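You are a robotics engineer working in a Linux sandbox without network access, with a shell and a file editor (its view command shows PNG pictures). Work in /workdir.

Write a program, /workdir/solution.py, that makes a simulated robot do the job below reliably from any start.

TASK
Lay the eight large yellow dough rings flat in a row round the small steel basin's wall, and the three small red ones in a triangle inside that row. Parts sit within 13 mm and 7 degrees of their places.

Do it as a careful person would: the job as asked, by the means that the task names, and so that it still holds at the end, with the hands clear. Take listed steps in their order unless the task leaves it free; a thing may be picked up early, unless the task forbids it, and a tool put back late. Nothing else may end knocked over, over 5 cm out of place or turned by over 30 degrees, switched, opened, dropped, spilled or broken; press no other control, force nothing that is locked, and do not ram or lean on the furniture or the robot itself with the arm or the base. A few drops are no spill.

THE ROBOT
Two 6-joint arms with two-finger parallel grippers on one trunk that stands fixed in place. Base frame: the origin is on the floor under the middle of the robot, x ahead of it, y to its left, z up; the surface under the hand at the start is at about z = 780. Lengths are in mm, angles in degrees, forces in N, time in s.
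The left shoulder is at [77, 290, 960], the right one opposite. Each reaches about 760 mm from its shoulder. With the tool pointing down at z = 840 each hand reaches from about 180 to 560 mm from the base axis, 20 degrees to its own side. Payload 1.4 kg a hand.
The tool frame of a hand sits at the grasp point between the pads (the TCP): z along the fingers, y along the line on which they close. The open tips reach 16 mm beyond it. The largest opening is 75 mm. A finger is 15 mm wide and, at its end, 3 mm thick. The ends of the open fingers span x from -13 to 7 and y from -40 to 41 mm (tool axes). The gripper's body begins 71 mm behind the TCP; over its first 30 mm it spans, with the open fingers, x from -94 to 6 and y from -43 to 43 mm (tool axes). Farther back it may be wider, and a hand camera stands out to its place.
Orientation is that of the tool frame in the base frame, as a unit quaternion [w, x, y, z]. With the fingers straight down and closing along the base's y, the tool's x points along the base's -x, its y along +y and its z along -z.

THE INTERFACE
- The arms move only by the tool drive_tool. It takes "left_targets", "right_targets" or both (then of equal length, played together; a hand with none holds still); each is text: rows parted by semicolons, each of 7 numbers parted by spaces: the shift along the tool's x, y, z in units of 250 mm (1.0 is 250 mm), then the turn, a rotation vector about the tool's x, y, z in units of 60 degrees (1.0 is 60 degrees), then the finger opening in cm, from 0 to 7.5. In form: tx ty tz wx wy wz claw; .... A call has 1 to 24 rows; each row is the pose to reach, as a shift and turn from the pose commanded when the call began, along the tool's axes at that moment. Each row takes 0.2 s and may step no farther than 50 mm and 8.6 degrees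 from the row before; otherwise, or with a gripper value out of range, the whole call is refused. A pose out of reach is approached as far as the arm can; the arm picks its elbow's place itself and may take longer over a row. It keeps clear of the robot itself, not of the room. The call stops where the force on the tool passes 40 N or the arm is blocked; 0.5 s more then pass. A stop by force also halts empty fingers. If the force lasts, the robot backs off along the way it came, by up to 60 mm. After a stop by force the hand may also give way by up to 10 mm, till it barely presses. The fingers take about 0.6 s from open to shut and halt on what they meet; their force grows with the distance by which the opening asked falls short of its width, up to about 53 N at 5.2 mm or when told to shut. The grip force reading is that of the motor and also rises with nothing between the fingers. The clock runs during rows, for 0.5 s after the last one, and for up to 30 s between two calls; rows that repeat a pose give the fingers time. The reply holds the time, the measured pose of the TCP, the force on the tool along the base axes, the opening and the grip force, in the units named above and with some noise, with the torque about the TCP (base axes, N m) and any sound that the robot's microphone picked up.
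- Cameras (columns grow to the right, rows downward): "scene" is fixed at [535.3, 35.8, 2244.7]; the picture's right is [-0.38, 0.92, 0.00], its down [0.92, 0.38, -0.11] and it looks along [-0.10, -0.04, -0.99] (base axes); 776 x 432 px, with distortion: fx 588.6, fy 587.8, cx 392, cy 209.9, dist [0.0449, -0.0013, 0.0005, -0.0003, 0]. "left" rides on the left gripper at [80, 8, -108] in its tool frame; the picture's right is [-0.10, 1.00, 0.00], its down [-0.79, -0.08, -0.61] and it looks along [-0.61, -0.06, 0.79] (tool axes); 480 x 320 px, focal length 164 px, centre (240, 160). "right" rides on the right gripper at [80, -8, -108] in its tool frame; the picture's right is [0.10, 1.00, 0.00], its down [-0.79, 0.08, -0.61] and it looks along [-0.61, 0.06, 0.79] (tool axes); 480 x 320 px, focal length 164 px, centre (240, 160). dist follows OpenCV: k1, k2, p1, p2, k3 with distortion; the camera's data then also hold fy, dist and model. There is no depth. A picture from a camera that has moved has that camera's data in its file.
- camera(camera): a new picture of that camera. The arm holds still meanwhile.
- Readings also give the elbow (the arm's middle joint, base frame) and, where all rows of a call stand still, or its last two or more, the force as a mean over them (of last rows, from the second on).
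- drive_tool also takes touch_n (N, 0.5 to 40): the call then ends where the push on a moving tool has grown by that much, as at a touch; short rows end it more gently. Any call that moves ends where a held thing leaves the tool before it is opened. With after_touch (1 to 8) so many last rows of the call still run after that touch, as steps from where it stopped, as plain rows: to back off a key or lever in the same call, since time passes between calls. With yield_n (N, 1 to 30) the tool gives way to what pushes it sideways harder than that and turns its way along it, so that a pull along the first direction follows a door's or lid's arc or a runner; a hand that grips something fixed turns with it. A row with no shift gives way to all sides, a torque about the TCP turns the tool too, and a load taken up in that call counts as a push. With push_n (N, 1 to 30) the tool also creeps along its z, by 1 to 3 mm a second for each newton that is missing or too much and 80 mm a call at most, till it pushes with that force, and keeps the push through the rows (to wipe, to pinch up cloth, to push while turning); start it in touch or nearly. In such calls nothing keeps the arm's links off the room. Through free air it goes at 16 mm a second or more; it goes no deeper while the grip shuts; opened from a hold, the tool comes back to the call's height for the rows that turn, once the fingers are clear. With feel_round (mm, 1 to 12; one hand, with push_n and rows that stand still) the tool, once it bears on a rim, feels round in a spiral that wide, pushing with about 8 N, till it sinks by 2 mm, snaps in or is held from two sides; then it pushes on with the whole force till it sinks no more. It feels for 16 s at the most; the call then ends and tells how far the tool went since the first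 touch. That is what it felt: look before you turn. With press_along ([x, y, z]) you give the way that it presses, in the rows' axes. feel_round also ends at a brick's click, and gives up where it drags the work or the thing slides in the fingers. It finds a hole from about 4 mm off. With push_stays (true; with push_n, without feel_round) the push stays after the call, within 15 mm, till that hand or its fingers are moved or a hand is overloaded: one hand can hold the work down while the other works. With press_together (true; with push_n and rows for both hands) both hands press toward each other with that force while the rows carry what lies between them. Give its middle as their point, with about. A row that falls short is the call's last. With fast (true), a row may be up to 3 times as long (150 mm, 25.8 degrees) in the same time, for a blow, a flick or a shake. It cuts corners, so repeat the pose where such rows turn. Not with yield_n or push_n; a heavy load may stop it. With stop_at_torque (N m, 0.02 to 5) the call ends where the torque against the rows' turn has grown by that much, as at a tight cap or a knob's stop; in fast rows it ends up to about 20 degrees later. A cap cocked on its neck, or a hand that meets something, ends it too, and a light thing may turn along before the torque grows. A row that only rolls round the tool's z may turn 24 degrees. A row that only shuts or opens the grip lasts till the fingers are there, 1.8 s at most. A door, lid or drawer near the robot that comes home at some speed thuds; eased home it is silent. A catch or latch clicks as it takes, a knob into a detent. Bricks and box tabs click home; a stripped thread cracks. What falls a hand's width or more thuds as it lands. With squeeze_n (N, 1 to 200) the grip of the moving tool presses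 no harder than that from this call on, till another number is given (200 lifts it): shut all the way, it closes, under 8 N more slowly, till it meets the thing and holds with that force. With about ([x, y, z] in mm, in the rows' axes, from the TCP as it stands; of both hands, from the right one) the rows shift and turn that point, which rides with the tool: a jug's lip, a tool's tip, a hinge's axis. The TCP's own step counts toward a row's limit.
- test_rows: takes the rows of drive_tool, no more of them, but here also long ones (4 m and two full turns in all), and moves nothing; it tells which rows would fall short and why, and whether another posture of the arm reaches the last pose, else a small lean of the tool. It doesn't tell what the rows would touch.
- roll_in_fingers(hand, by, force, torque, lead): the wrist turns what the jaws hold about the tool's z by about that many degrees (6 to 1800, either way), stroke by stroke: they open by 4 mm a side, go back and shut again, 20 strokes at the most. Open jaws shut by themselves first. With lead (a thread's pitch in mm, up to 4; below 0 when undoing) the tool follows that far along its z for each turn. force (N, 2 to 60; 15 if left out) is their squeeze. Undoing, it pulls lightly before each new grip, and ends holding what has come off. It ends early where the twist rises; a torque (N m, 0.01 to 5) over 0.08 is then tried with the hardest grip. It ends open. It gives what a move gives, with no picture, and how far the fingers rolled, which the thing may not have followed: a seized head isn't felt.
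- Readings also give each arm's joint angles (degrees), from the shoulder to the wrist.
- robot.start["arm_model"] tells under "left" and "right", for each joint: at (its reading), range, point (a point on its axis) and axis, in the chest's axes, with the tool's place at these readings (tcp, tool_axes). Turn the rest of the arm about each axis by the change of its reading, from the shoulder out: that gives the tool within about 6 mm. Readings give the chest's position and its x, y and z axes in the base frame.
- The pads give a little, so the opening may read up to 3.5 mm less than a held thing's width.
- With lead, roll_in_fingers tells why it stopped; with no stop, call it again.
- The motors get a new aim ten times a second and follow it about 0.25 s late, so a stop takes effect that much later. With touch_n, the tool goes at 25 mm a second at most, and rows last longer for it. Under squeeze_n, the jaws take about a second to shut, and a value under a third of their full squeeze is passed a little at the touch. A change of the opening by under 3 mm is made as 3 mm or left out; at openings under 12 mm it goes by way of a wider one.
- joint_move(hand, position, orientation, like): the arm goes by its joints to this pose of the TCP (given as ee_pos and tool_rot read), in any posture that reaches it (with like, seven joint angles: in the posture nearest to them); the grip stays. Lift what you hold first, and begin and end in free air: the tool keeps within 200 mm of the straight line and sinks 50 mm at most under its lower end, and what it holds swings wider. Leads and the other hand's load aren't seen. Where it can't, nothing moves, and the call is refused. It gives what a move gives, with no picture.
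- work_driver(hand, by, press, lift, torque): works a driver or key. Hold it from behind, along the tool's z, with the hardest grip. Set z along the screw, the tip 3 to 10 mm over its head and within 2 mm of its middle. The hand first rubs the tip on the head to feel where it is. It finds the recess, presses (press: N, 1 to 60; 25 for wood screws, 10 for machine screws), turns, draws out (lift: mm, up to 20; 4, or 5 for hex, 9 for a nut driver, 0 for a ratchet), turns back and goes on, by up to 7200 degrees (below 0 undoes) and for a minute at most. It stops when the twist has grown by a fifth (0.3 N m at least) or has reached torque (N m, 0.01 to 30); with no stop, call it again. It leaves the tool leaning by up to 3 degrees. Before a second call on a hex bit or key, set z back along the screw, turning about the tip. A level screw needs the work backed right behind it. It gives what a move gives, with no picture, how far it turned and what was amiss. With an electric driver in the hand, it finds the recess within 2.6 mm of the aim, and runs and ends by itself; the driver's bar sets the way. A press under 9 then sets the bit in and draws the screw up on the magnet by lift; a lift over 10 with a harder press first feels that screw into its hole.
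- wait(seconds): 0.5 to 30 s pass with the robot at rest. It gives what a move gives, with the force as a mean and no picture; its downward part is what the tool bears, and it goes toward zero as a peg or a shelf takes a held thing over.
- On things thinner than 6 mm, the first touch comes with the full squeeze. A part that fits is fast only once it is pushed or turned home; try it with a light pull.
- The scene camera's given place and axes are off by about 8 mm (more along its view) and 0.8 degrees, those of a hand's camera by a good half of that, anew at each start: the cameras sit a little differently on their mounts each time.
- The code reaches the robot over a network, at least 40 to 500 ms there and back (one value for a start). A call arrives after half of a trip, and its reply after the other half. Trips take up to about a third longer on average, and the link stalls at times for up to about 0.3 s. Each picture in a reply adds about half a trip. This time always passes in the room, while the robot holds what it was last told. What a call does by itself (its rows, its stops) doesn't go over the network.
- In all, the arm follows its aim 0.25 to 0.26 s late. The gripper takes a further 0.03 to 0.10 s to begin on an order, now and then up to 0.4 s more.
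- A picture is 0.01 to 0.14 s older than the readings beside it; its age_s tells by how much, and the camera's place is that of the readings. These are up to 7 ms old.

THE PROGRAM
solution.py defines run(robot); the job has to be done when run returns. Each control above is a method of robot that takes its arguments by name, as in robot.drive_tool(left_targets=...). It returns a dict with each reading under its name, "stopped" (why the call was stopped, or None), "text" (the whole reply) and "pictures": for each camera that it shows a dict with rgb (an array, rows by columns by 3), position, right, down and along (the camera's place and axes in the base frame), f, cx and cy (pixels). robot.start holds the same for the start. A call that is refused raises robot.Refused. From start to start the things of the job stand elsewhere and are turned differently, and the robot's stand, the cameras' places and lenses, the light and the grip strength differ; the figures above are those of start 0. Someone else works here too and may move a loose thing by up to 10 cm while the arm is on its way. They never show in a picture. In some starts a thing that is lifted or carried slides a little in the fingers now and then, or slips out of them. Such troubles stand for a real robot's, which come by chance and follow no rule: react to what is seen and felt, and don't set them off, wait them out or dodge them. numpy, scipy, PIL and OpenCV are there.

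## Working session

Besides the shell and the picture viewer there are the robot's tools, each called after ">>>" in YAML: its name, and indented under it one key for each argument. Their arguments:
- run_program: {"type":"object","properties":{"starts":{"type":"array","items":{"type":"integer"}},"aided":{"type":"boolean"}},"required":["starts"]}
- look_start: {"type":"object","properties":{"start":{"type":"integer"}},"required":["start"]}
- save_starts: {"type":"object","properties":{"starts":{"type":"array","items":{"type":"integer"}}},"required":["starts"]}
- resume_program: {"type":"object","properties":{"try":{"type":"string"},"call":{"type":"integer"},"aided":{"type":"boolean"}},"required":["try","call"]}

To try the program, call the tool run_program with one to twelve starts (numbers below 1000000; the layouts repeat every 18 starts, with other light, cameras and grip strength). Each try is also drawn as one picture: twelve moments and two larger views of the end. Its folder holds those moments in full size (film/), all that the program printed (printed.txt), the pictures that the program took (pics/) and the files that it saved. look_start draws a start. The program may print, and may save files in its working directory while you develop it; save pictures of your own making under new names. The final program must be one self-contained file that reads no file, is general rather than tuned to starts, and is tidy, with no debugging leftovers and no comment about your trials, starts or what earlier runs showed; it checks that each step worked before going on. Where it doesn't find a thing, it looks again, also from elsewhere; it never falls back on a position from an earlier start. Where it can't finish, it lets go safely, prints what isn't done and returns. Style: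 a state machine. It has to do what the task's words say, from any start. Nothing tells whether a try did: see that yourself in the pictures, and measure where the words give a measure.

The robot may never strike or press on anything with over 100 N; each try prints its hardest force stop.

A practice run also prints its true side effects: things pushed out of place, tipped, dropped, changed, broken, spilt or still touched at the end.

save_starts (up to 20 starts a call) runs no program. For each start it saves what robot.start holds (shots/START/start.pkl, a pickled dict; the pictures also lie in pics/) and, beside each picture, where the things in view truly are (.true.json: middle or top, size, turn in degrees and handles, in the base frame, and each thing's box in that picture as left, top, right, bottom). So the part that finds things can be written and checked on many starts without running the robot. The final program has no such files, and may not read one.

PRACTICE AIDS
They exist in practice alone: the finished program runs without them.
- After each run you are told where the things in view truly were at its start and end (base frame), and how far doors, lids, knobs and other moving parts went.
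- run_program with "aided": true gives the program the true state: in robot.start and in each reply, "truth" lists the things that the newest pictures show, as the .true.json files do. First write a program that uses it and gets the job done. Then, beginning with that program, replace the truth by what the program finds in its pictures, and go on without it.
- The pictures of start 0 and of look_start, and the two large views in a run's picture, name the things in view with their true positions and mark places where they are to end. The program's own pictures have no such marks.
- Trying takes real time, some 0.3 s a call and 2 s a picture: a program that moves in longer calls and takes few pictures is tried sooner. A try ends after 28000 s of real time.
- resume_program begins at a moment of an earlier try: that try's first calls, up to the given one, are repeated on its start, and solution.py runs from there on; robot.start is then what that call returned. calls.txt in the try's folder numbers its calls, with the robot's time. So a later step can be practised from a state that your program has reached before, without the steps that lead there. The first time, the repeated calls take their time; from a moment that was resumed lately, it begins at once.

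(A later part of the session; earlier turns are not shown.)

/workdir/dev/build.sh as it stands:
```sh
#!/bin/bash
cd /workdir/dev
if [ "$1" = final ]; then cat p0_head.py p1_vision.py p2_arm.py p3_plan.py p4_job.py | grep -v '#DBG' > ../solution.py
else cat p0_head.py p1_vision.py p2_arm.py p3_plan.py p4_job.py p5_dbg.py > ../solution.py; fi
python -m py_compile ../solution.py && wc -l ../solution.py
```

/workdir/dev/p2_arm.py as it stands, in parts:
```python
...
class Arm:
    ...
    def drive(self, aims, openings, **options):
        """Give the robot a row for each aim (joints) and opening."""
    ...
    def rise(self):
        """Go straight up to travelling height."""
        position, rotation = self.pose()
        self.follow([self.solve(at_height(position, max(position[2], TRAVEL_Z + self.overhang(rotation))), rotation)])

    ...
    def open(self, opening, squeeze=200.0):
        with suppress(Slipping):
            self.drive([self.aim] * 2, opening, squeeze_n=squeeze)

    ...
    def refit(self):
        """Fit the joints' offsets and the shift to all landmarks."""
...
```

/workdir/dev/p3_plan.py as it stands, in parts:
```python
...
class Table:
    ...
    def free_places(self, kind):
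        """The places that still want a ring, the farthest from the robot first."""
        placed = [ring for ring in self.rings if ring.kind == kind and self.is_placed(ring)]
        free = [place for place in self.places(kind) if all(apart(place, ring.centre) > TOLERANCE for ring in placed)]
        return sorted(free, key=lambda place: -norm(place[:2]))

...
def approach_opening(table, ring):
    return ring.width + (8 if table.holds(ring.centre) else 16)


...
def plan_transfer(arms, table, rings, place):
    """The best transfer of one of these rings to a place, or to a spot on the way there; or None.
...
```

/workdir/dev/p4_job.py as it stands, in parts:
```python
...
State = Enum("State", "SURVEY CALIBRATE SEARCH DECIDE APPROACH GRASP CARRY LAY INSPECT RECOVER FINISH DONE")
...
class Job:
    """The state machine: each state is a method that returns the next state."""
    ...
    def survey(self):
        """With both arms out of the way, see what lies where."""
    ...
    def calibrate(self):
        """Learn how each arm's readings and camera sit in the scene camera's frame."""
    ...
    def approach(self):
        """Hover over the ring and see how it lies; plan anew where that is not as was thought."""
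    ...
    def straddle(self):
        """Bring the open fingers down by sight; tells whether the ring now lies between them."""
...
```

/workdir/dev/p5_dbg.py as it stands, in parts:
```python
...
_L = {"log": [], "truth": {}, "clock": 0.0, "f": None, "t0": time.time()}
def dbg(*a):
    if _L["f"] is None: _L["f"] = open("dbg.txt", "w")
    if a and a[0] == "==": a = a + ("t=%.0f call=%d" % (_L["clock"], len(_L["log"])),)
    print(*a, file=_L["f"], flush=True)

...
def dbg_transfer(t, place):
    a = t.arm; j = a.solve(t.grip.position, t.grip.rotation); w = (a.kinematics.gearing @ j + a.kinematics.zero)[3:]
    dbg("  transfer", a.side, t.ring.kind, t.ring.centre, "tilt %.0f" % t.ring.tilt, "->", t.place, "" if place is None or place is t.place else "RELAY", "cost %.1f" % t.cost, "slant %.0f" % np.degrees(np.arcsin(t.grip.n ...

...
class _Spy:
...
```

```bash
cd /workdir; for s in 23 77 5 113 131 95 59 41; do echo "== $s"; grep -v STOPPED runs/035_start$s/dbg.txt | grep -n "transfer\|hover\|LOST\|NONE\|Trace\|Error" | cut -c1-170;  grep "  down" runs/035_start$s/dbg.txt | awk '{gsub(/\[|\]/," "); printf "%s%s ",$4,($5=="True"?"":"n")}'; echo; done
```

```text
== 23
15:  transfer right red [ 419.  -331.8  797. ] tilt 0 -> [441.4 -24.3 789. ]  cost 0.0 slant 0 wrist [ -3.9  -1.3 -62.9] tries 0
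16:  hover d [ 1.8 -3.5 -0.1] tilt 6 dir 11 q 0.97 guess tilt 0 dir 0 true d [-0.2 -0.   0. ] tilt 0
60:  transfer right red [ 407.1 -435.6  797. ] tilt 0 -> [441.4 -68.4 789. ]  cost 0.0 slant 0 wrist [-3.6 -1.3 22.7] tries 0
61:  hover d [ 2.  -2.4 -3.5] tilt 6 dir -4 q 0.93 guess tilt 0 dir 0 true d [ 0.  -0.7  0. ] tilt 0
104:  transfer right red [ 349.5 -479.2  793.1] tilt 36 -> [479.7 -46.4 789. ]  cost 1.0 slant -10 wrist [  6.5  24.6 -35.9] tries 0
105:  hover d [0.7 0.6 1.3] tilt 12 dir -94 q 0.74 guess tilt 36 dir -114 true d [0.2 1.  3.9] tilt 0
108:  transfer left yellow [480.4 404.8 797. ] tilt 0 -> [379.2 -46.4 789. ]  cost 0.0 slant 0 wrist [-0.4 -0.4 42.6] tries 0
109:  hover d [2.5 1.  4.9] tilt 2 dir -48 q 0.89 guess tilt 0 dir 0 true d [-0.8 -1.4  0. ] tilt 0
154:  transfer left yellow [397.9 399.2 797. ] tilt 0 -> [401.1   6.7 789. ]  cost 0.0 slant 0 wrist [ -0.1  -0.4 -35. ] tries 0
155:  hover d [ 0.1 -2.  -2. ] tilt 2 dir 178 q 0.91 guess tilt 0 dir 0 true d [-0.2 -1.1  0. ] tilt 0
198:  transfer left yellow [486.9 317.1 797. ] tilt 0 -> [401.1 -99.4 789. ]  cost 0.4 slant 10 wrist [  0.    9.7 -93.1] tries 0
199:  hover d [-1.2 -0.7 -1.9] tilt 3 dir -84 q 0.89 guess tilt 0 dir 0 true d [0.  0.4 0. ] tilt 0
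-4.7 -2.2 -1.8 -1.3 -1.7 -1.6 -1.2 -1.4 -1.7 -1.9 -1.7 -1.8 -2. -2.2 -2.1 -2. -5.6 -4. -4. -3.6 -3.9 -3.8 -4. -4.1 -3. -2.9 -3.3 -3.1 -3.1 -2.6 -2.8 -3.1 -1.1 -1.1 -1.5 -1.6 -1.5 -1.5 -1.8 -1.6 
== 77
16:  transfer right red [ 423.9 -371.5  797. ] tilt 0 -> [443.3 -57.8 789. ]  cost 0.0 slant 0 wrist [ -3.8  -2.1 -20.1] tries 0
17:  hover d [ 1.  -2.1  2.5] tilt 5 dir -30 q 0.93 guess tilt 0 dir 0 true d [-0.6 -1.7  0. ] tilt 0
60:  transfer right red [ 412.8 -479.2  797. ] tilt 0 -> [ 443.3 -102.   789. ]  cost 0.0 slant 0 wrist [-3.5 -1.9 22. ] tries 0
61:  hover d [ 2.1  1.8 -2.2] tilt 6 dir -3 q 0.93 guess tilt 0 dir 0 true d [0.  0.3 0. ] tilt 0
104:  transfer right red [ 354.4 -524.4  793.6] tilt 39 -> [481.5 -79.9 789. ]  cost 1.2 slant -15 wrist [  4.6  22.3 -38.6] tries 0
105:  hover d [1.9 0.7 1.5] tilt 8 dir -116 q 0.70 guess tilt 39 dir -112 true d [0.8 2.5 3.4] tilt 0
106:  transfer right red [ 354.4 -524.4  797. ] tilt 0 -> [481.5 -79.9 789. ]  cost 0.0 slant 0 wrist [  -3.6   -2.1 -102.1] tries 1
107:  hover d [-3.8  0.1  0.7] tilt 8 dir -74 q 0.69 guess tilt 0 dir 0 true d [0.8 2.5 0. ] tilt 0
142:  transfer left yellow [476.3 368.9 797. ] tilt 0 -> [381.1 -79.9 789. ]  cost 0.0 slant 0 wrist [ -0.2  -1.  -74.7] tries 0
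143:  hover d [ 1.8 -0.4  1.6] tilt 3 dir 27 q 0.93 guess tilt 0 dir 0 true d [-0.   1.3  0. ] tilt 0
186:  transfer left yellow [394.5 362.2 797. ] tilt 0 -> [403.  -26.9 789. ]  cost 0.0 slant 0 wrist [  0.1  -0.8 -46.7] tries 0
187:  hover d [ 0.6  1.6 -2.3] tilt 2 dir -166 q 0.91 guess tilt 0 dir 0 true d [-0.9  1.7  0. ] tilt 0
230:  transfer left yellow [484.1 282.9 797. ] tilt 0 -> [ 403.  -132.9  789. ]  cost 0.4 slant 10 wrist [  1.9   8.9 -82.6] tries 0
231:  hover d [ 0.9 -0.4 -0.4] tilt 4 dir -94 q 0.90 guess tilt 0 dir 0 true d [0.4 0.6 0. ] tilt 0
-3.4 -0.9 -0.4 -0.5 -0.6 -0.3 -0.7 -0.7 -1.3 -1.5 -1.2 -1.8 -1.2 -1.7 -1.3 -1.3 4.6n 3.9n 3.8n 4.8n 3.8n 4.2n 4.6n 5.1n -2.9 -2.5 -2. -1.5 -2.1 -1.7 -2. -2.4 -3.2 -3.5 -2.4 -3.6 -2.6 -2.8 -3.6 -2.9 -1.4 -0.9 -1.2 -1.9 -1.3 -1.3 -1.8 -1.6 
== 5
14:  transfer right red [ 431.1 -368.6  797. ] tilt 0 -> [452.8 -52.4 789. ]  cost 0.0 slant 0 wrist [-2.3 -0.8 -2.9] tries 0
15:  hover d [-0.5  0.7  0. ] tilt 3 dir -15 q 0.95 guess tilt 0 dir 0 true d [-0.5 -0.8  0. ] tilt 0
58:  transfer right red [ 419.1 -477.1  797. ] tilt 0 -> [452.8 -96.6 789. ]  cost 0.0 slant 0 wrist [-2.  -1.  78.9] tries 0
59:  hover d [-1.2  3.3 -1. ] tilt 3 dir -3 q 0.96 guess tilt 0 dir 0 true d [ 0.1 -0.3  0. ] tilt 0
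102:  transfer right red [ 359.9 -523.5  792.3] tilt 32 -> [491.1 -74.5 789. ]  cost 0.8 slant 10 wrist [ 6.4 19.7 90.1] tries 0
103:  hover d [ 3.5 11.4 -0.1] tilt 3 dir 67 q 0.86 guess tilt 32 dir -116 true d [0.6 1.8 4.7] tilt 0
104:  transfer right red [ 359.9 -523.5  797. ] tilt 0 -> [491.1 -74.5 789. ]  cost 0.0 slant 0 wrist [-2.  -1.3 93.7] tries 1
105:  hover d [-0.4  0.2 -4.5] tilt 3 dir 64 q 0.90 guess tilt 0 dir 0 true d [0.6 1.8 0. ] tilt 0
148:  transfer left yellow [489.  382.1 797. ] tilt 0 -> [390.6 -74.5 789. ]  cost 0.1 slant -5 wrist [-4.7 -0.6  3.6] tries 0
149:  hover d [ 1.6 -2.1  4.2] tilt 3 dir -45 q 0.92 guess tilt 0 dir 0 true d [-0.3  0.4  0. ] tilt 0
192:  transfer left yellow [405.6 375.9 797. ] tilt 0 -> [412.5 -21.5 789. ]  cost 0.1 slant -5 wrist [ -3.7  -3.8 -36.8] tries 0
193:  hover d [ 0.8 -0.5 -0.9] tilt 1 dir -151 q 0.91 guess tilt 0 dir 0 true d [-0.7  0.8  0. ] tilt 0
236:  transfer left yellow [496.1 294.1 797. ] tilt 0 -> [ 412.6 -127.5  789. ]  cost 0.7 slant 10 wrist [  4.1   8.4 -70.4] tries 0
237:  hover d [-1.5 -1.1 -1. ] tilt 3 dir -89 q 0.85 guess tilt 0 dir 0 true d [0.5 0.5 0. ] tilt 0
-2.8 -0.9 -0.8 -0.8 -0.8 -0.9 -0.8 -0.7 -1.8 -1.8 -1.6 -1.2 -2.2 -1.9 -1.8 -3. -2.6 -1.9 -1.5 -1.6 -2.1 -1.7 -1.8 -1.4 -1.3 -0.8 -0.8 -0.7 -0.7 -0.7 -0.8 -0.4 -1.3 -1.7 -1.5 -1.5 -1.1 -1.3 -1.4 -9.3 -1. -10.4 -9.9 -10.1 -9.8 -10.6 -9.6 -10.7 
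== 113
14:  transfer right red [ 430.2 -364.6  797. ] tilt 0 -> [453.9 -49.8 789. ]  cost 0.0 slant 0 wrist [ -2.8   0.  -12.7] tries 0
15:  hover d [-1.6  0.7 -0.8] tilt 4 dir -17 q 0.92 guess tilt 0 dir 0 true d [-0.6 -1.1  0. ] tilt 0
62:  transfer right red [ 417.2 -472.5  797. ] tilt 0 -> [453.9 -94.  789. ]  cost 0.0 slant 0 wrist [-2.7 -0.1 23.6] tries 0
63:  hover d [-0.3  2.6 -4.2] tilt 5 dir 33 q 0.90 guess tilt 0 dir 0 true d [ 0.1 -0.   0. ] tilt 0
111:  transfer right red [ 358.1 -517.3  793.1] tilt 36 -> [492.1 -71.9 789. ]  cost 1.0 slant 10 wrist [ 9.5 23.9 93.8] tries 0
112:  hover d [-0.3 13.3 -2.4] tilt 4 dir 20 q 0.77 guess tilt 36 dir -114 true d [0.2 1.1 3.9] tilt 0
113:  transfer right red [ 358.1 -517.3  797. ] tilt 0 -> [492.1 -71.9 789. ]  cost 0.0 slant 0 wrist [ -2.5  -0.3 100.8] tries 1
114:  hover d [ 1.1 -0.6 -7.6] tilt 4 dir 23 q 0.77 guess tilt 0 dir 0 true d [0.2 1.1 0. ] tilt 0
158:  transfer left yellow [494.6 386.2 797. ] tilt 0 -> [391.6 -71.9 789. ]  cost 0.1 slant -5 wrist [  0.1  -5.7 -87.3] tries 0
159:  hover d [ 0.  -3.8  2.5] tilt 3 dir 22 q 0.91 guess tilt 0 dir 0 true d [-0.5 -0.2  0. ] tilt 0
202:  transfer left yellow [410.8 380.3 797. ] tilt 0 -> [413.6 -18.8 789. ]  cost 0.1 slant -5 wrist [-4.2  0.7  9. ] tries 0
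203:  hover d [ 3.   4.7 -1.8] tilt 2 dir 83 q 0.93 guess tilt 0 dir 0 true d [-0.5  0.5  0. ] tilt 0
246:  transfer left yellow [501.6 297.7 797. ] tilt 0 -> [ 413.6 -124.9  789. ]  cost 0.7 slant 10 wrist [ -1.8 -10.1 103.9] tries 0
247:  hover d [-2.6  4.5 -0.6] tilt 4 dir 63 q 0.94 guess tilt 0 dir 0 true d [-0.4  0.4  0. ] tilt 0
-4.3 -4.6 -4.2 -3.9 -3.4 -3.9 -3.4 -3.3 -3. -2.9 -4.2 -3.9 -4.2 -4.4 -4.4 -4.2 -4.3 -3.3 -3.9 -3.6 -3.6 -3.6 -4. -2.8 -2.5 -9.2 -9.3 -8.3 -8.7 -9. -8. -8.8 -2. -2.2 -7.5 -7.6 -7.7 -7.2 -7.4 -7.8 -1.1 -1.1 -0.7 -1.1 -1.2 -1.6 -1.4 -1.9 
== 131
14:  transfer right red [ 452.  -350.9  797. ] tilt 0 -> [475.8 -39.9 789. ]  cost 0.0 slant 0 wrist [ -3.   -0.7 -17.9] tries 0
15:  hover d [-0.4 -0.1 -0.4] tilt 3 dir -8 q 0.95 guess tilt 0 dir 0 true d [-0.2 -0.6  0. ] tilt 0
46:  low 26 miss [ 0.1 -1.3  2.1] NONE guess tilt 0 dir 0 true d [1.8 2.4 0. ] tilt 0
59:  transfer right red [ 438.5 -456.4  797. ] tilt 0 -> [475.8 -84.1 789. ]  cost 0.0 slant 0 wrist [-2.6 -0.9 40. ] tries 0
60:  hover d [-0.3  0.3 -2.4] tilt 4 dir -14 q 0.92 guess tilt 0 dir 0 true d [-0.  0.  0.] tilt 0
104:  transfer right red [ 378.1 -506.1  791.6] tilt 29 -> [514.1 -62.  789. ]  cost 0.6 slant 10 wrist [  1.7  17.5 107.2] tries 0
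105:  hover d [-2.8  4.1 -2.4] tilt 38 dir -132 q 0.82 guess tilt 29 dir -116 true d [-0.8 -1.1  1.4] tilt 33
106:  transfer right red [ 378.1 -506.1  793.4] tilt 38 -> [514.1 -62.  789. ]  cost 1.0 slant 15 wrist [-0.5 22.1 86. ] tries 1
107:  hover d [ 3.8  4.1 -5.4] tilt 38 dir -134 q 0.77 guess tilt 38 dir -132 true d [-0.8 -1.1 -0.4] tilt 33
146:  transfer left yellow [517.3 387.6 797. ] tilt 0 -> [413.6 -62.  789. ]  cost 0.0 slant 0 wrist [-0.2 -1.  37. ] tries 0
147:  hover d [4.5 0.2 2. ] tilt 3 dir -42 q 0.93 guess tilt 0 dir 0 true d [-0.1 -0.1  0. ] tilt 0
191:  transfer left yellow [435.4 381.8 797. ] tilt 0 -> [435.6  -8.9 789. ]  cost 0.0 slant 0 wrist [  0.   -1.1 -13.2] tries 0
192:  hover d [-0.1  1.6 -0.2] tilt 1 dir 78 q 0.92 guess tilt 0 dir 0 true d [-0.6  0.9  0. ] tilt 0
235:  transfer left yellow [523.2 301.4 797. ] tilt 0 -> [ 435.6 -115.   789. ]  cost 0.4 slant 10 wrist [  2.1   8.4 -81.5] tries 0
236:  hover d [ 1.  -2.1  1.2] tilt 5 dir -86 q 0.84 guess tilt 0 dir 0 true d [-0.2 -0.3  0. ] tilt 0
-3.9 -1.4 -1.9 -3.4 -3.4 -3.6 -3.3 -4. -2.1 -1.9 -2.2 -3.3 -3.3 -2.8 -3.1 -4. 1.4n 0.5n 1.n 0.4n 0.2n 0.4n 0.9n -0.1n -4.4 -16.6 -15.7 -16.2 -15.7 -15.7 -15.3 -14.9 -2.4 -16.1 -15. -15.6 -14.7 -14.2 -16.2 -14.9 -1. -11.1 -10.9 -11.1 -10.8 -11.4 -11.2 -11.2 
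== 95
15:  transfer right red [ 431.1 -381.2  797. ] tilt 0 -> [446.9 -65.2 789. ]  cost 0.0 slant 0 wrist [-2.9 -1.  90.2] tries 0
16:  hover d [-3.   5.3 -3.2] tilt 4 dir 161 q 0.83 guess tilt 0 dir 0 true d [-0.7 -1.7  0. ] tilt 0
60:  transfer right red [ 424.7 -491.4  797. ] tilt 0 -> [ 446.9 -109.4  789. ]  cost 0.0 slant 0 wrist [ -2.8  -1.5 -96.3] tries 0
61:  hover d [-3.9 -0.7 -1.9] tilt 3 dir 149 q 0.95 guess tilt 0 dir 0 true d [-0.4 -0.1  0. ] tilt 0
104:  transfer right red [ 367.1 -536.7  797. ] tilt 0 -> [485.1 -87.3 789. ]  cost 0.0 slant 0 wrist [  -2.7   -0.7 -102.6] tries 0
105:  hover d [-1.2  2.4 -0.6] tilt 7 dir -71 q 0.69 guess tilt 0 dir 0 true d [-0.3  2.   0. ] tilt 0
140:  transfer left yellow [473.9 366.4 797. ] tilt 0 -> [384.6 -87.3 789. ]  cost 0.0 slant 0 wrist [ -0.1  -2.2 -88. ] tries 0
141:  hover d [ 4.3 -6.   6.9] tilt 3 dir 4 q 0.93 guess tilt 0 dir 0 true d [-0.2  1.1  0. ] tilt 0
184:  transfer left yellow [391.3 358.9 797. ] tilt 0 -> [406.6 -34.3 789. ]  cost 0.0 slant 0 wrist [  0.3  -1.1 -47.5] tries 0
185:  hover d [ 3.  -0.3 -1.2] tilt 2 dir -134 q 0.93 guess tilt 0 dir 0 true d [-0.8  1.1  0. ] tilt 0
228:  transfer left yellow [482.9 279.6 797. ] tilt 0 -> [ 406.6 -140.4  789. ]  cost 0.6 slant 10 wrist [  2.2 -11.   77. ] tries 0
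229:  hover d [ 2.7  4.6 -1.1] tilt 3 dir 90 q 0.88 guess tilt 0 dir 0 true d [0.4 0.7 0. ] tilt 0
-2.7 -2.6 -3.3 -3.9 -1.7 -1.9 -2.5 -3.5 -2.6 -2.2 -3.6 -3.1 -3.2 -3.5 -3.5 -3.4 3.6n 5.n 4.7n 4.7n 4.3n 6.3n 4.9n 4.2n -4. -1.9 -9.5 -9.3 -9.7 -9.5 -9.1 -8.9 -1.3 -1.9 -1.8 -2.2 -1.7 -2. -1.9 -1.8 -0.5 0. -0.6 -0.5 -0.2 -0.1 -0.4 0.2 
== 59
17:  transfer right red [ 408.4 -377.6  797. ] tilt 0 -> [427.4 -62.6 789. ]  cost 0.0 slant 0 wrist [-2.4 -1.8 -4.3] tries 0
18:  hover d [ 0.5 -1.8  1.2] tilt 4 dir -31 q 0.92 guess tilt 0 dir 0 true d [-0.2 -0.9  0. ] tilt 0
62:  transfer right red [ 398.3 -480.9  797. ] tilt 0 -> [ 427.4 -106.7  789. ]  cost 0.0 slant 0 wrist [ -2.1  -1.4 -72.2] tries 0
63:  hover d [-2.7 -2.1 -4.2] tilt 1 dir 78 q 0.94 guess tilt 0 dir 0 true d [ 0.5 -0.1  0. ] tilt 0
106:  transfer right red [ 336.7 -527.8  793.1] tilt 36 -> [465.7 -84.6 789. ]  cost 1.0 slant 10 wrist [10.9 22.7 92.3] tries 0
107:  hover d [0.5 4.8 2. ] tilt 49 dir -141 q 0.82 guess tilt 36 dir -112 true d [ 1.2 -1.7  0.9] tilt 42
108:  transfer right red [ 336.7 -527.8  795.4] tilt 49 -> [465.7 -84.6 789. ]  cost 1.8 slant 20 wrist [-0.5 29.1 70.1] tries 1
109:  hover d [ 7.5  2.  -6.7] tilt 48 dir -142 q 0.69 guess tilt 49 dir -141 true d [ 1.2 -1.7 -1.4] tilt 42
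151:  transfer left yellow [459.6 368.6 797. ] tilt 0 -> [365.2 -84.6 789. ]  cost 0.0 slant 0 wrist [  0.1  -0.  -13. ] tries 0
152:  hover d [ 1.7 -1.2  7.8] tilt 3 dir -13 q 0.92 guess tilt 0 dir 0 true d [-0.1  1.   0. ] tilt 0
195:  transfer left yellow [376.8 362.  797. ] tilt 0 -> [387.1 -31.6 789. ]  cost 0.0 slant 0 wrist [ 0.4  0.1 62. ] tries 0
196:  hover d [-1.6  0.5  1.9] tilt 4 dir 68 q 0.90 guess tilt 0 dir 0 true d [-0.6  1.   0. ] tilt 0
239:  transfer left yellow [467.7 281.2 797. ] tilt 0 -> [ 387.2 -137.7  789. ]  cost 0.6 slant 10 wrist [  0.5 -10.1  90.1] tries 0
240:  hover d [0.  0.8 1.1] tilt 6 dir 89 q 0.90 guess tilt 0 dir 0 true d [0.3 0.2 0. ] tilt 0
-5.2 -1.8 -1.6 -1.3 -1.8 -1.4 -1.5 -1.2 -2.2 -2. -2. -2. -2. -2. -2.1 -1.9 -0.2n 0.1n -0.n 0.1n -0.7n -0.6n -1.1n -0.8n -2. -0.6 -0.8 -0.3 -0.4 -0.6 -0.3 -0.3 1.1 0.6 0.6 1. 0.4 0.7 0.5 0.9 -0. 0. -0.2 -0.7 -0.7 -0.5 -0.3 -0.2 
== 41
17:  transfer right red [ 416.6 -365.   797. ] tilt 0 -> [438.4 -53.3 789. ]  cost 0.0 slant 0 wrist [ -2.9  -0.3 -56.2] tries 0
18:  hover d [-1.3 -0.5 -3.9] tilt 5 dir -7 q 0.96 guess tilt 0 dir 0 true d [-0.5 -1.4  0. ] tilt 0
61:  transfer right red [ 404.4 -471.3  797. ] tilt 0 -> [438.4 -97.5 789. ]  cost 0.0 slant 0 wrist [-3.  -0.5 40.1] tries 0
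62:  hover d [ 1.5  3.1 -3.2] tilt 4 dir 14 q 0.90 guess tilt 0 dir 0 true d [ 0.3 -0.3  0. ] tilt 0
105:  transfer right red [ 346.7 -516.3  793.1] tilt 36 -> [476.6 -75.4 789. ]  cost 1.0 slant 15 wrist [ 8.3 18.6 91.3] tries 0
106:  hover d [ 0.2 10.7  0.3] tilt 4 dir 27 q 0.84 guess tilt 36 dir -113 true d [0.2 2.2 3.9] tilt 0
107:  transfer right red [ 346.7 -516.3  797. ] tilt 0 -> [476.6 -75.4 789. ]  cost 0.0 slant 0 wrist [-3.1 -1.  31.8] tries 1
108:  hover d [ 2.6 -5.9 -0.9] tilt 5 dir 15 q 0.77 guess tilt 0 dir 0 true d [0.2 2.2 0. ] tilt 0
151:  transfer left yellow [475.1 373.6 797. ] tilt 0 -> [376.1 -75.4 789. ]  cost 0.0 slant 0 wrist [ 0.3 -0.8 95. ] tries 0
152:  hover d [-1.4  3.5  2. ] tilt 2 dir -162 q 0.89 guess tilt 0 dir 0 true d [-0.3  0.8  0. ] tilt 0
195:  transfer left yellow [393. 368. 797.] tilt 0 -> [398.1 -22.3 789. ]  cost 0.0 slant 0 wrist [  0.3  -1.1 -24.5] tries 0
196:  hover d [-0.7  1.  -1.3] tilt 0 dir 125 q 0.91 guess tilt 0 dir 0 true d [-0.7  0.8  0. ] tilt 0
239:  transfer left yellow [482.1 287.3 797. ] tilt 0 -> [ 398.1 -128.4  789. ]  cost 0.5 slant 10 wrist [  5.2   8.1 -64.4] tries 0
240:  hover d [0.5 0.6 0.2] tilt 5 dir -89 q 0.88 guess tilt 0 dir 0 true d [0.3 0.7 0. ] tilt 0
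281:LOST
0.2 -1.6 -1. -3.1 -3.1 -3.2 -2.9 -2.8 -2.4 -3.8 -3.3 -3.6 -3.7 -3.9 -3.6 -3.4 -2.2 -1.4 -3.2 -3.4 -3. -3.3 -3.1 -2.7 -2.9 -1.9 -3. -2.9 -3.1 -8.4 -8. -8. -2.6 -2.6 -2.6 -2.1 -2.2 -2.3 -1.9 -2.3 -1. -1. -3.2 -1. -1.3 0. -0.6 -0.7 
```

```bash
cd /workdir; grep -n "transfer left" runs/035_start131/dbg.txt | head -1; awk '/transfer left/{c++} c==1' runs/035_start131/dbg.txt | head -24 | cut -c1-190; echo ...;  awk '/transfer left/{c++} c==3' runs/035_start5/dbg.txt | tail -16 | cut -c1-190; echo; awk '/transfer left/{c++} c==1' runs/035_start113/dbg.txt | head -20 | cut -c1-190; awk '/transfer right/{c++} c==3' runs/035_start23/dbg.txt | head -4 | cut -c1-190
```

```text
176:  transfer left yellow [517.3 387.6 797. ] tilt 0 -> [413.6 -62.  789. ]  cost 0.0 slant 0 wrist [-0.2 -1.  37. ] tries 0
  transfer left yellow [517.3 387.6 797. ] tilt 0 -> [413.6 -62.  789. ]  cost 0.0 slant 0 wrist [-0.2 -1.  37. ] tries 0
  hover d [4.5 0.2 2. ] tilt 3 dir -42 q 0.93 guess tilt 0 dir 0 true d [-0.1 -0.1  0. ] tilt 0
  low 26 miss [1.  0.5 0.4] d [-0.  -0.3  1.1] tilt 2 dir -53 q 0.93 guess tilt 0 dir 0 true d [-0.1 -0.1  0. ] tilt 0
  low 13 miss [-0.5  0.3 -1.5] d [-0.2  0.1  0.7] tilt 2 dir -53 q 0.93 guess tilt 0 dir 0 true d [-0.1 -0.1  0. ] tilt 0
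  STOPPED drive_tool stopped in row 7 (left hand): the force on the tool changed by as much as was asked; the c
    stop at 4.4
  STOPPED drive_tool stopped in row 4 (left hand): the force on the tool changed by as much as was asked; the c
    stop at 4.4
  down [-0.1  0.2 -4.4] True bend 53
  STOPPED drive_tool stopped in row 9 (left hand): the held thing left the tool; the commanded pose is now the 
    CLOSE yellow 42.2/0.7 42.4/1.3
  low 26 miss [ 0.8 -0.2 -0.7] d [ 2.5  3.6 -6.2] tilt 20 dir -71 q 0.70 guess tilt 0 dir 0 true d [-0.1  0.9  0. ] tilt 0
  low 13 miss [0.5 0.2 0.5] d [ 2.7  3.1 -6. ] tilt 22 dir -89 q 0.85 guess tilt 0 dir 0 true d [-0.1  0.9  0. ] tilt 0
  STOPPED drive_tool stopped in row 6 (left hand): the force on the tool changed by as much as was asked; the c
    stop at 16.5
  STOPPED drive_tool stopped in row 6 (left hand): the force on the tool changed by as much as was asked; the c
    stop at 16.6
  down [  2.8  -0.  -16.6] True bend 52
  low 26 miss [1.8 1.8 2.3] d [ 2.2  2.9 -6.8] tilt 28 dir -75 q 0.73 guess tilt 0 dir 0 true d [-0.1  0.9  0. ] tilt 0
  low 13 miss [-0.1  1.6  0.3] d [ 3.2  3.3 -5. ] tilt 19 dir -84 q 0.82 guess tilt 0 dir 0 true d [-0.1  0.9  0. ] tilt 0
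  STOPPED drive_tool stopped in row 5 (left hand): the force on the tool changed by as much as was asked; the c
    stop at 15.8
  STOPPED drive_tool stopped in row 4 (left hand): the force on the tool changed by as much as was asked; the c
    stop at 15.7
...
  low 26 miss [ 2.  -1.   2.6] d [ 0.5 -3.5 -4.8] tilt 11 dir 160 q 0.86 guess tilt 0 dir 0 true d [-0.5 -0.5  0. ] tilt 0
  low 13 miss [ 1.1 -0.1  1.1] d [ 0.5 -1.4 -2.9] tilt 9 dir 143 q 0.87 guess tilt 0 dir 0 true d [-0.5 -0.5  0. ] tilt 0
  STOPPED drive_tool stopped in row 6 (left hand): the force on the tool changed by as much as was asked; the c
    stop at 9.9
  STOPPED drive_tool stopped in row 5 (left hand): the force on the tool changed by as much as was asked; the c
    stop at 9.9
  down [ 2.8 -0.3 -9.6] True bend 58
  low 26 miss [0.4 0.9 0.5] d [ 0.1 -3.9 -5.2] tilt 8 dir 148 q 0.89 guess tilt 0 dir 0 true d [-0.5 -0.5  0. ] tilt 0
  low 13 miss [-1.3  0.3  1.4] d [-0.1 -0.8 -2.8] tilt 9 dir 135 q 0.88 guess tilt 0 dir 0 true d [-0.5 -0.5  0. ] tilt 0
  STOPPED drive_tool stopped in row 4 (left hand): the force on the tool changed by as much as was asked; the c
    stop at 10.4
  STOPPED drive_tool stopped in row 4 (left hand): the force on the tool changed by as much as was asked; the c
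    stop at 10.5
  down [ -0.4  -0.2 -10.7] True bend 56
  table [465.6 -74.5] 11 placed 0 phase {'yellow': 0, 'red': 0} basin err [0.1 1.2] TRUE 
   in basin 

  transfer left yellow [494.6 386.2 797. ] tilt 0 -> [391.6 -71.9 789. ]  cost 0.1 slant -5 wrist [  0.1  -5.7 -87.3] tries 0
  hover d [ 0.  -3.8  2.5] tilt 3 dir 22 q 0.91 guess tilt 0 dir 0 true d [-0.5 -0.2  0. ] tilt 0
  low 26 miss [ 1.7 -1.7  2.4] d [0.6 1.1 1. ] tilt 3 dir 26 q 0.83 guess tilt 0 dir 0 true d [-0.5 -0.2  0. ] tilt 0
  low 13 miss [ 0.5 -1.4  1.2] d [-0.2  0.   0.3] tilt 2 dir 29 q 0.78 guess tilt 0 dir 0 true d [-0.5 -0.2  0. ] tilt 0
  STOPPED drive_tool stopped in row 8 (left hand): the force on the tool changed by as much as was asked; the c
    stop at 2.4
  down [ 0.5 -0.4 -2.5] True bend 65
  STOPPED drive_tool stopped in row 8 (left hand): the held thing left the tool; the commanded pose is now the 
    CLOSE yellow 44.2/4.6 46.6/1.3
  low 26 miss [-0.8 -0.5  0.5] d [ 1.  -3.8 -4.8] tilt 9 dir 78 q 0.81 guess tilt 0 dir 0 true d [-0.5 -0.2  0. ] tilt 0
  low 13 miss [ 0.4 -1.1 -0.5] d [-0.1 -1.  -0.8] tilt 6 dir 89 q 0.75 guess tilt 0 dir 0 true d [-0.5 -0.2  0. ] tilt 0
  STOPPED drive_tool stopped in row 6 (left hand): the force on the tool changed by as much as was asked; the c
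    stop at 9.1
  STOPPED drive_tool stopped in row 6 (left hand): the force on the tool changed by as much as was asked; the c
    stop at 9.1
  down [ 0.3 -0.3 -9.2] True bend 65
  low 26 miss [-1.7 -2.9  1. ] d [ 1.2 -0.5 -4. ] tilt 6 dir 99 q 0.81 guess tilt 0 dir 0 true d [-0.5 -0.2  0. ] tilt 0
  low 13 miss [-0.5 -3.6  1.3] d [-0.3 -1.4 -1.9] tilt 6 dir 91 q 0.78 guess tilt 0 dir 0 true d [-0.5 -0.2  0. ] tilt 0
  STOPPED drive_tool stopped in row 5 (left hand): the force on the tool changed by as much as was asked; the c
    stop at 9.4
  transfer right red [ 349.5 -479.2  793.1] tilt 36 -> [479.7 -46.4 789. ]  cost 1.0 slant -10 wrist [  6.5  24.6 -35.9] tries 0
  hover d [0.7 0.6 1.3] tilt 12 dir -94 q 0.74 guess tilt 36 dir -114 true d [0.2 1.  3.9] tilt 0
  table [454.2 -46.4] 11 placed 0 phase {'yellow': 0, 'red': 0} basin err [-0.4 -1.3] TRUE 
   in basin 
```

```bash
cd /workdir/dev; rm -rf slots/*; cat > x_close.py <<'E'

import os
def run(robot):
    k=0
    while True:
        try: os.mkdir(f"/workdir/dev/slots/{k}"); break
        except FileExistsError: k+=1
    METHOD=k%4
    print("METHOD",METHOD)
    job=_L["job"]=Job(_Spy(robot))
    SEQ={0:{"red":[41,38,35],"yellow":[55,52,49]},1:{"red":[40,37,34],"yellow":[53.5,50.5,47.5]},2:{"red":[38.5,35.5,32.5],"yellow":[51,48,45]},3:{"red":[39,34],"yellow":[54,48]}}[METHOD]
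    try:
        job.survey(); 
        while not job.calibrated: job.calibrate(); job.survey()
        def step(arm,o):
            t=_L["clock"]; s=""
            try: arm.drive([arm.aim],o)
            except Slipping: s="!"
            return "%.1f/%.1f%s"%(arm.width,arm.squeeze,s)
        for kind,arm,cycles in (("red",job.arms[1],32),("yellow",job.arms[0],22)):
            for n in range(2):
                rings=sorted([r for r in job.table.rings if r.kind==kind],key=lambda r:-r.centre[1])
                ring=rings[n]
                place=job.table.free_places(kind)[-1-n]
                job.transfer=plan_transfer([arm],job.table,[ring],place); dbg_transfer(job.transfer,place)
                if job.approach() is State.GRASP and job.straddle():
                    seq=SEQ[kind]
                    step(arm,seq[0]+7)
                    for c in range(cycles):
                        out=[step(arm,seq[0])]
                        for a,b in zip(seq,seq[1:]): out.append(step(arm,arm.width-(a-b)-0.1))
                        if c%4==3: out.append("h"+step(arm,arm.width))
                        dbg("    CLOSE",kind,*out)
                    arm.open(approach_opening(job.table,ring))
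                arm.refit(); arm.rise(); job.survey()
    except Exception:
        dbg(traceback.format_exc()); print(traceback.format_exc()[-300:])
    print("clock %.0f"%_L["clock"])
E
./build.sh; cat x_close.py >> ../solution.py; python -m py_compile ../solution.py
```

```text
1691 ../solution.py
```

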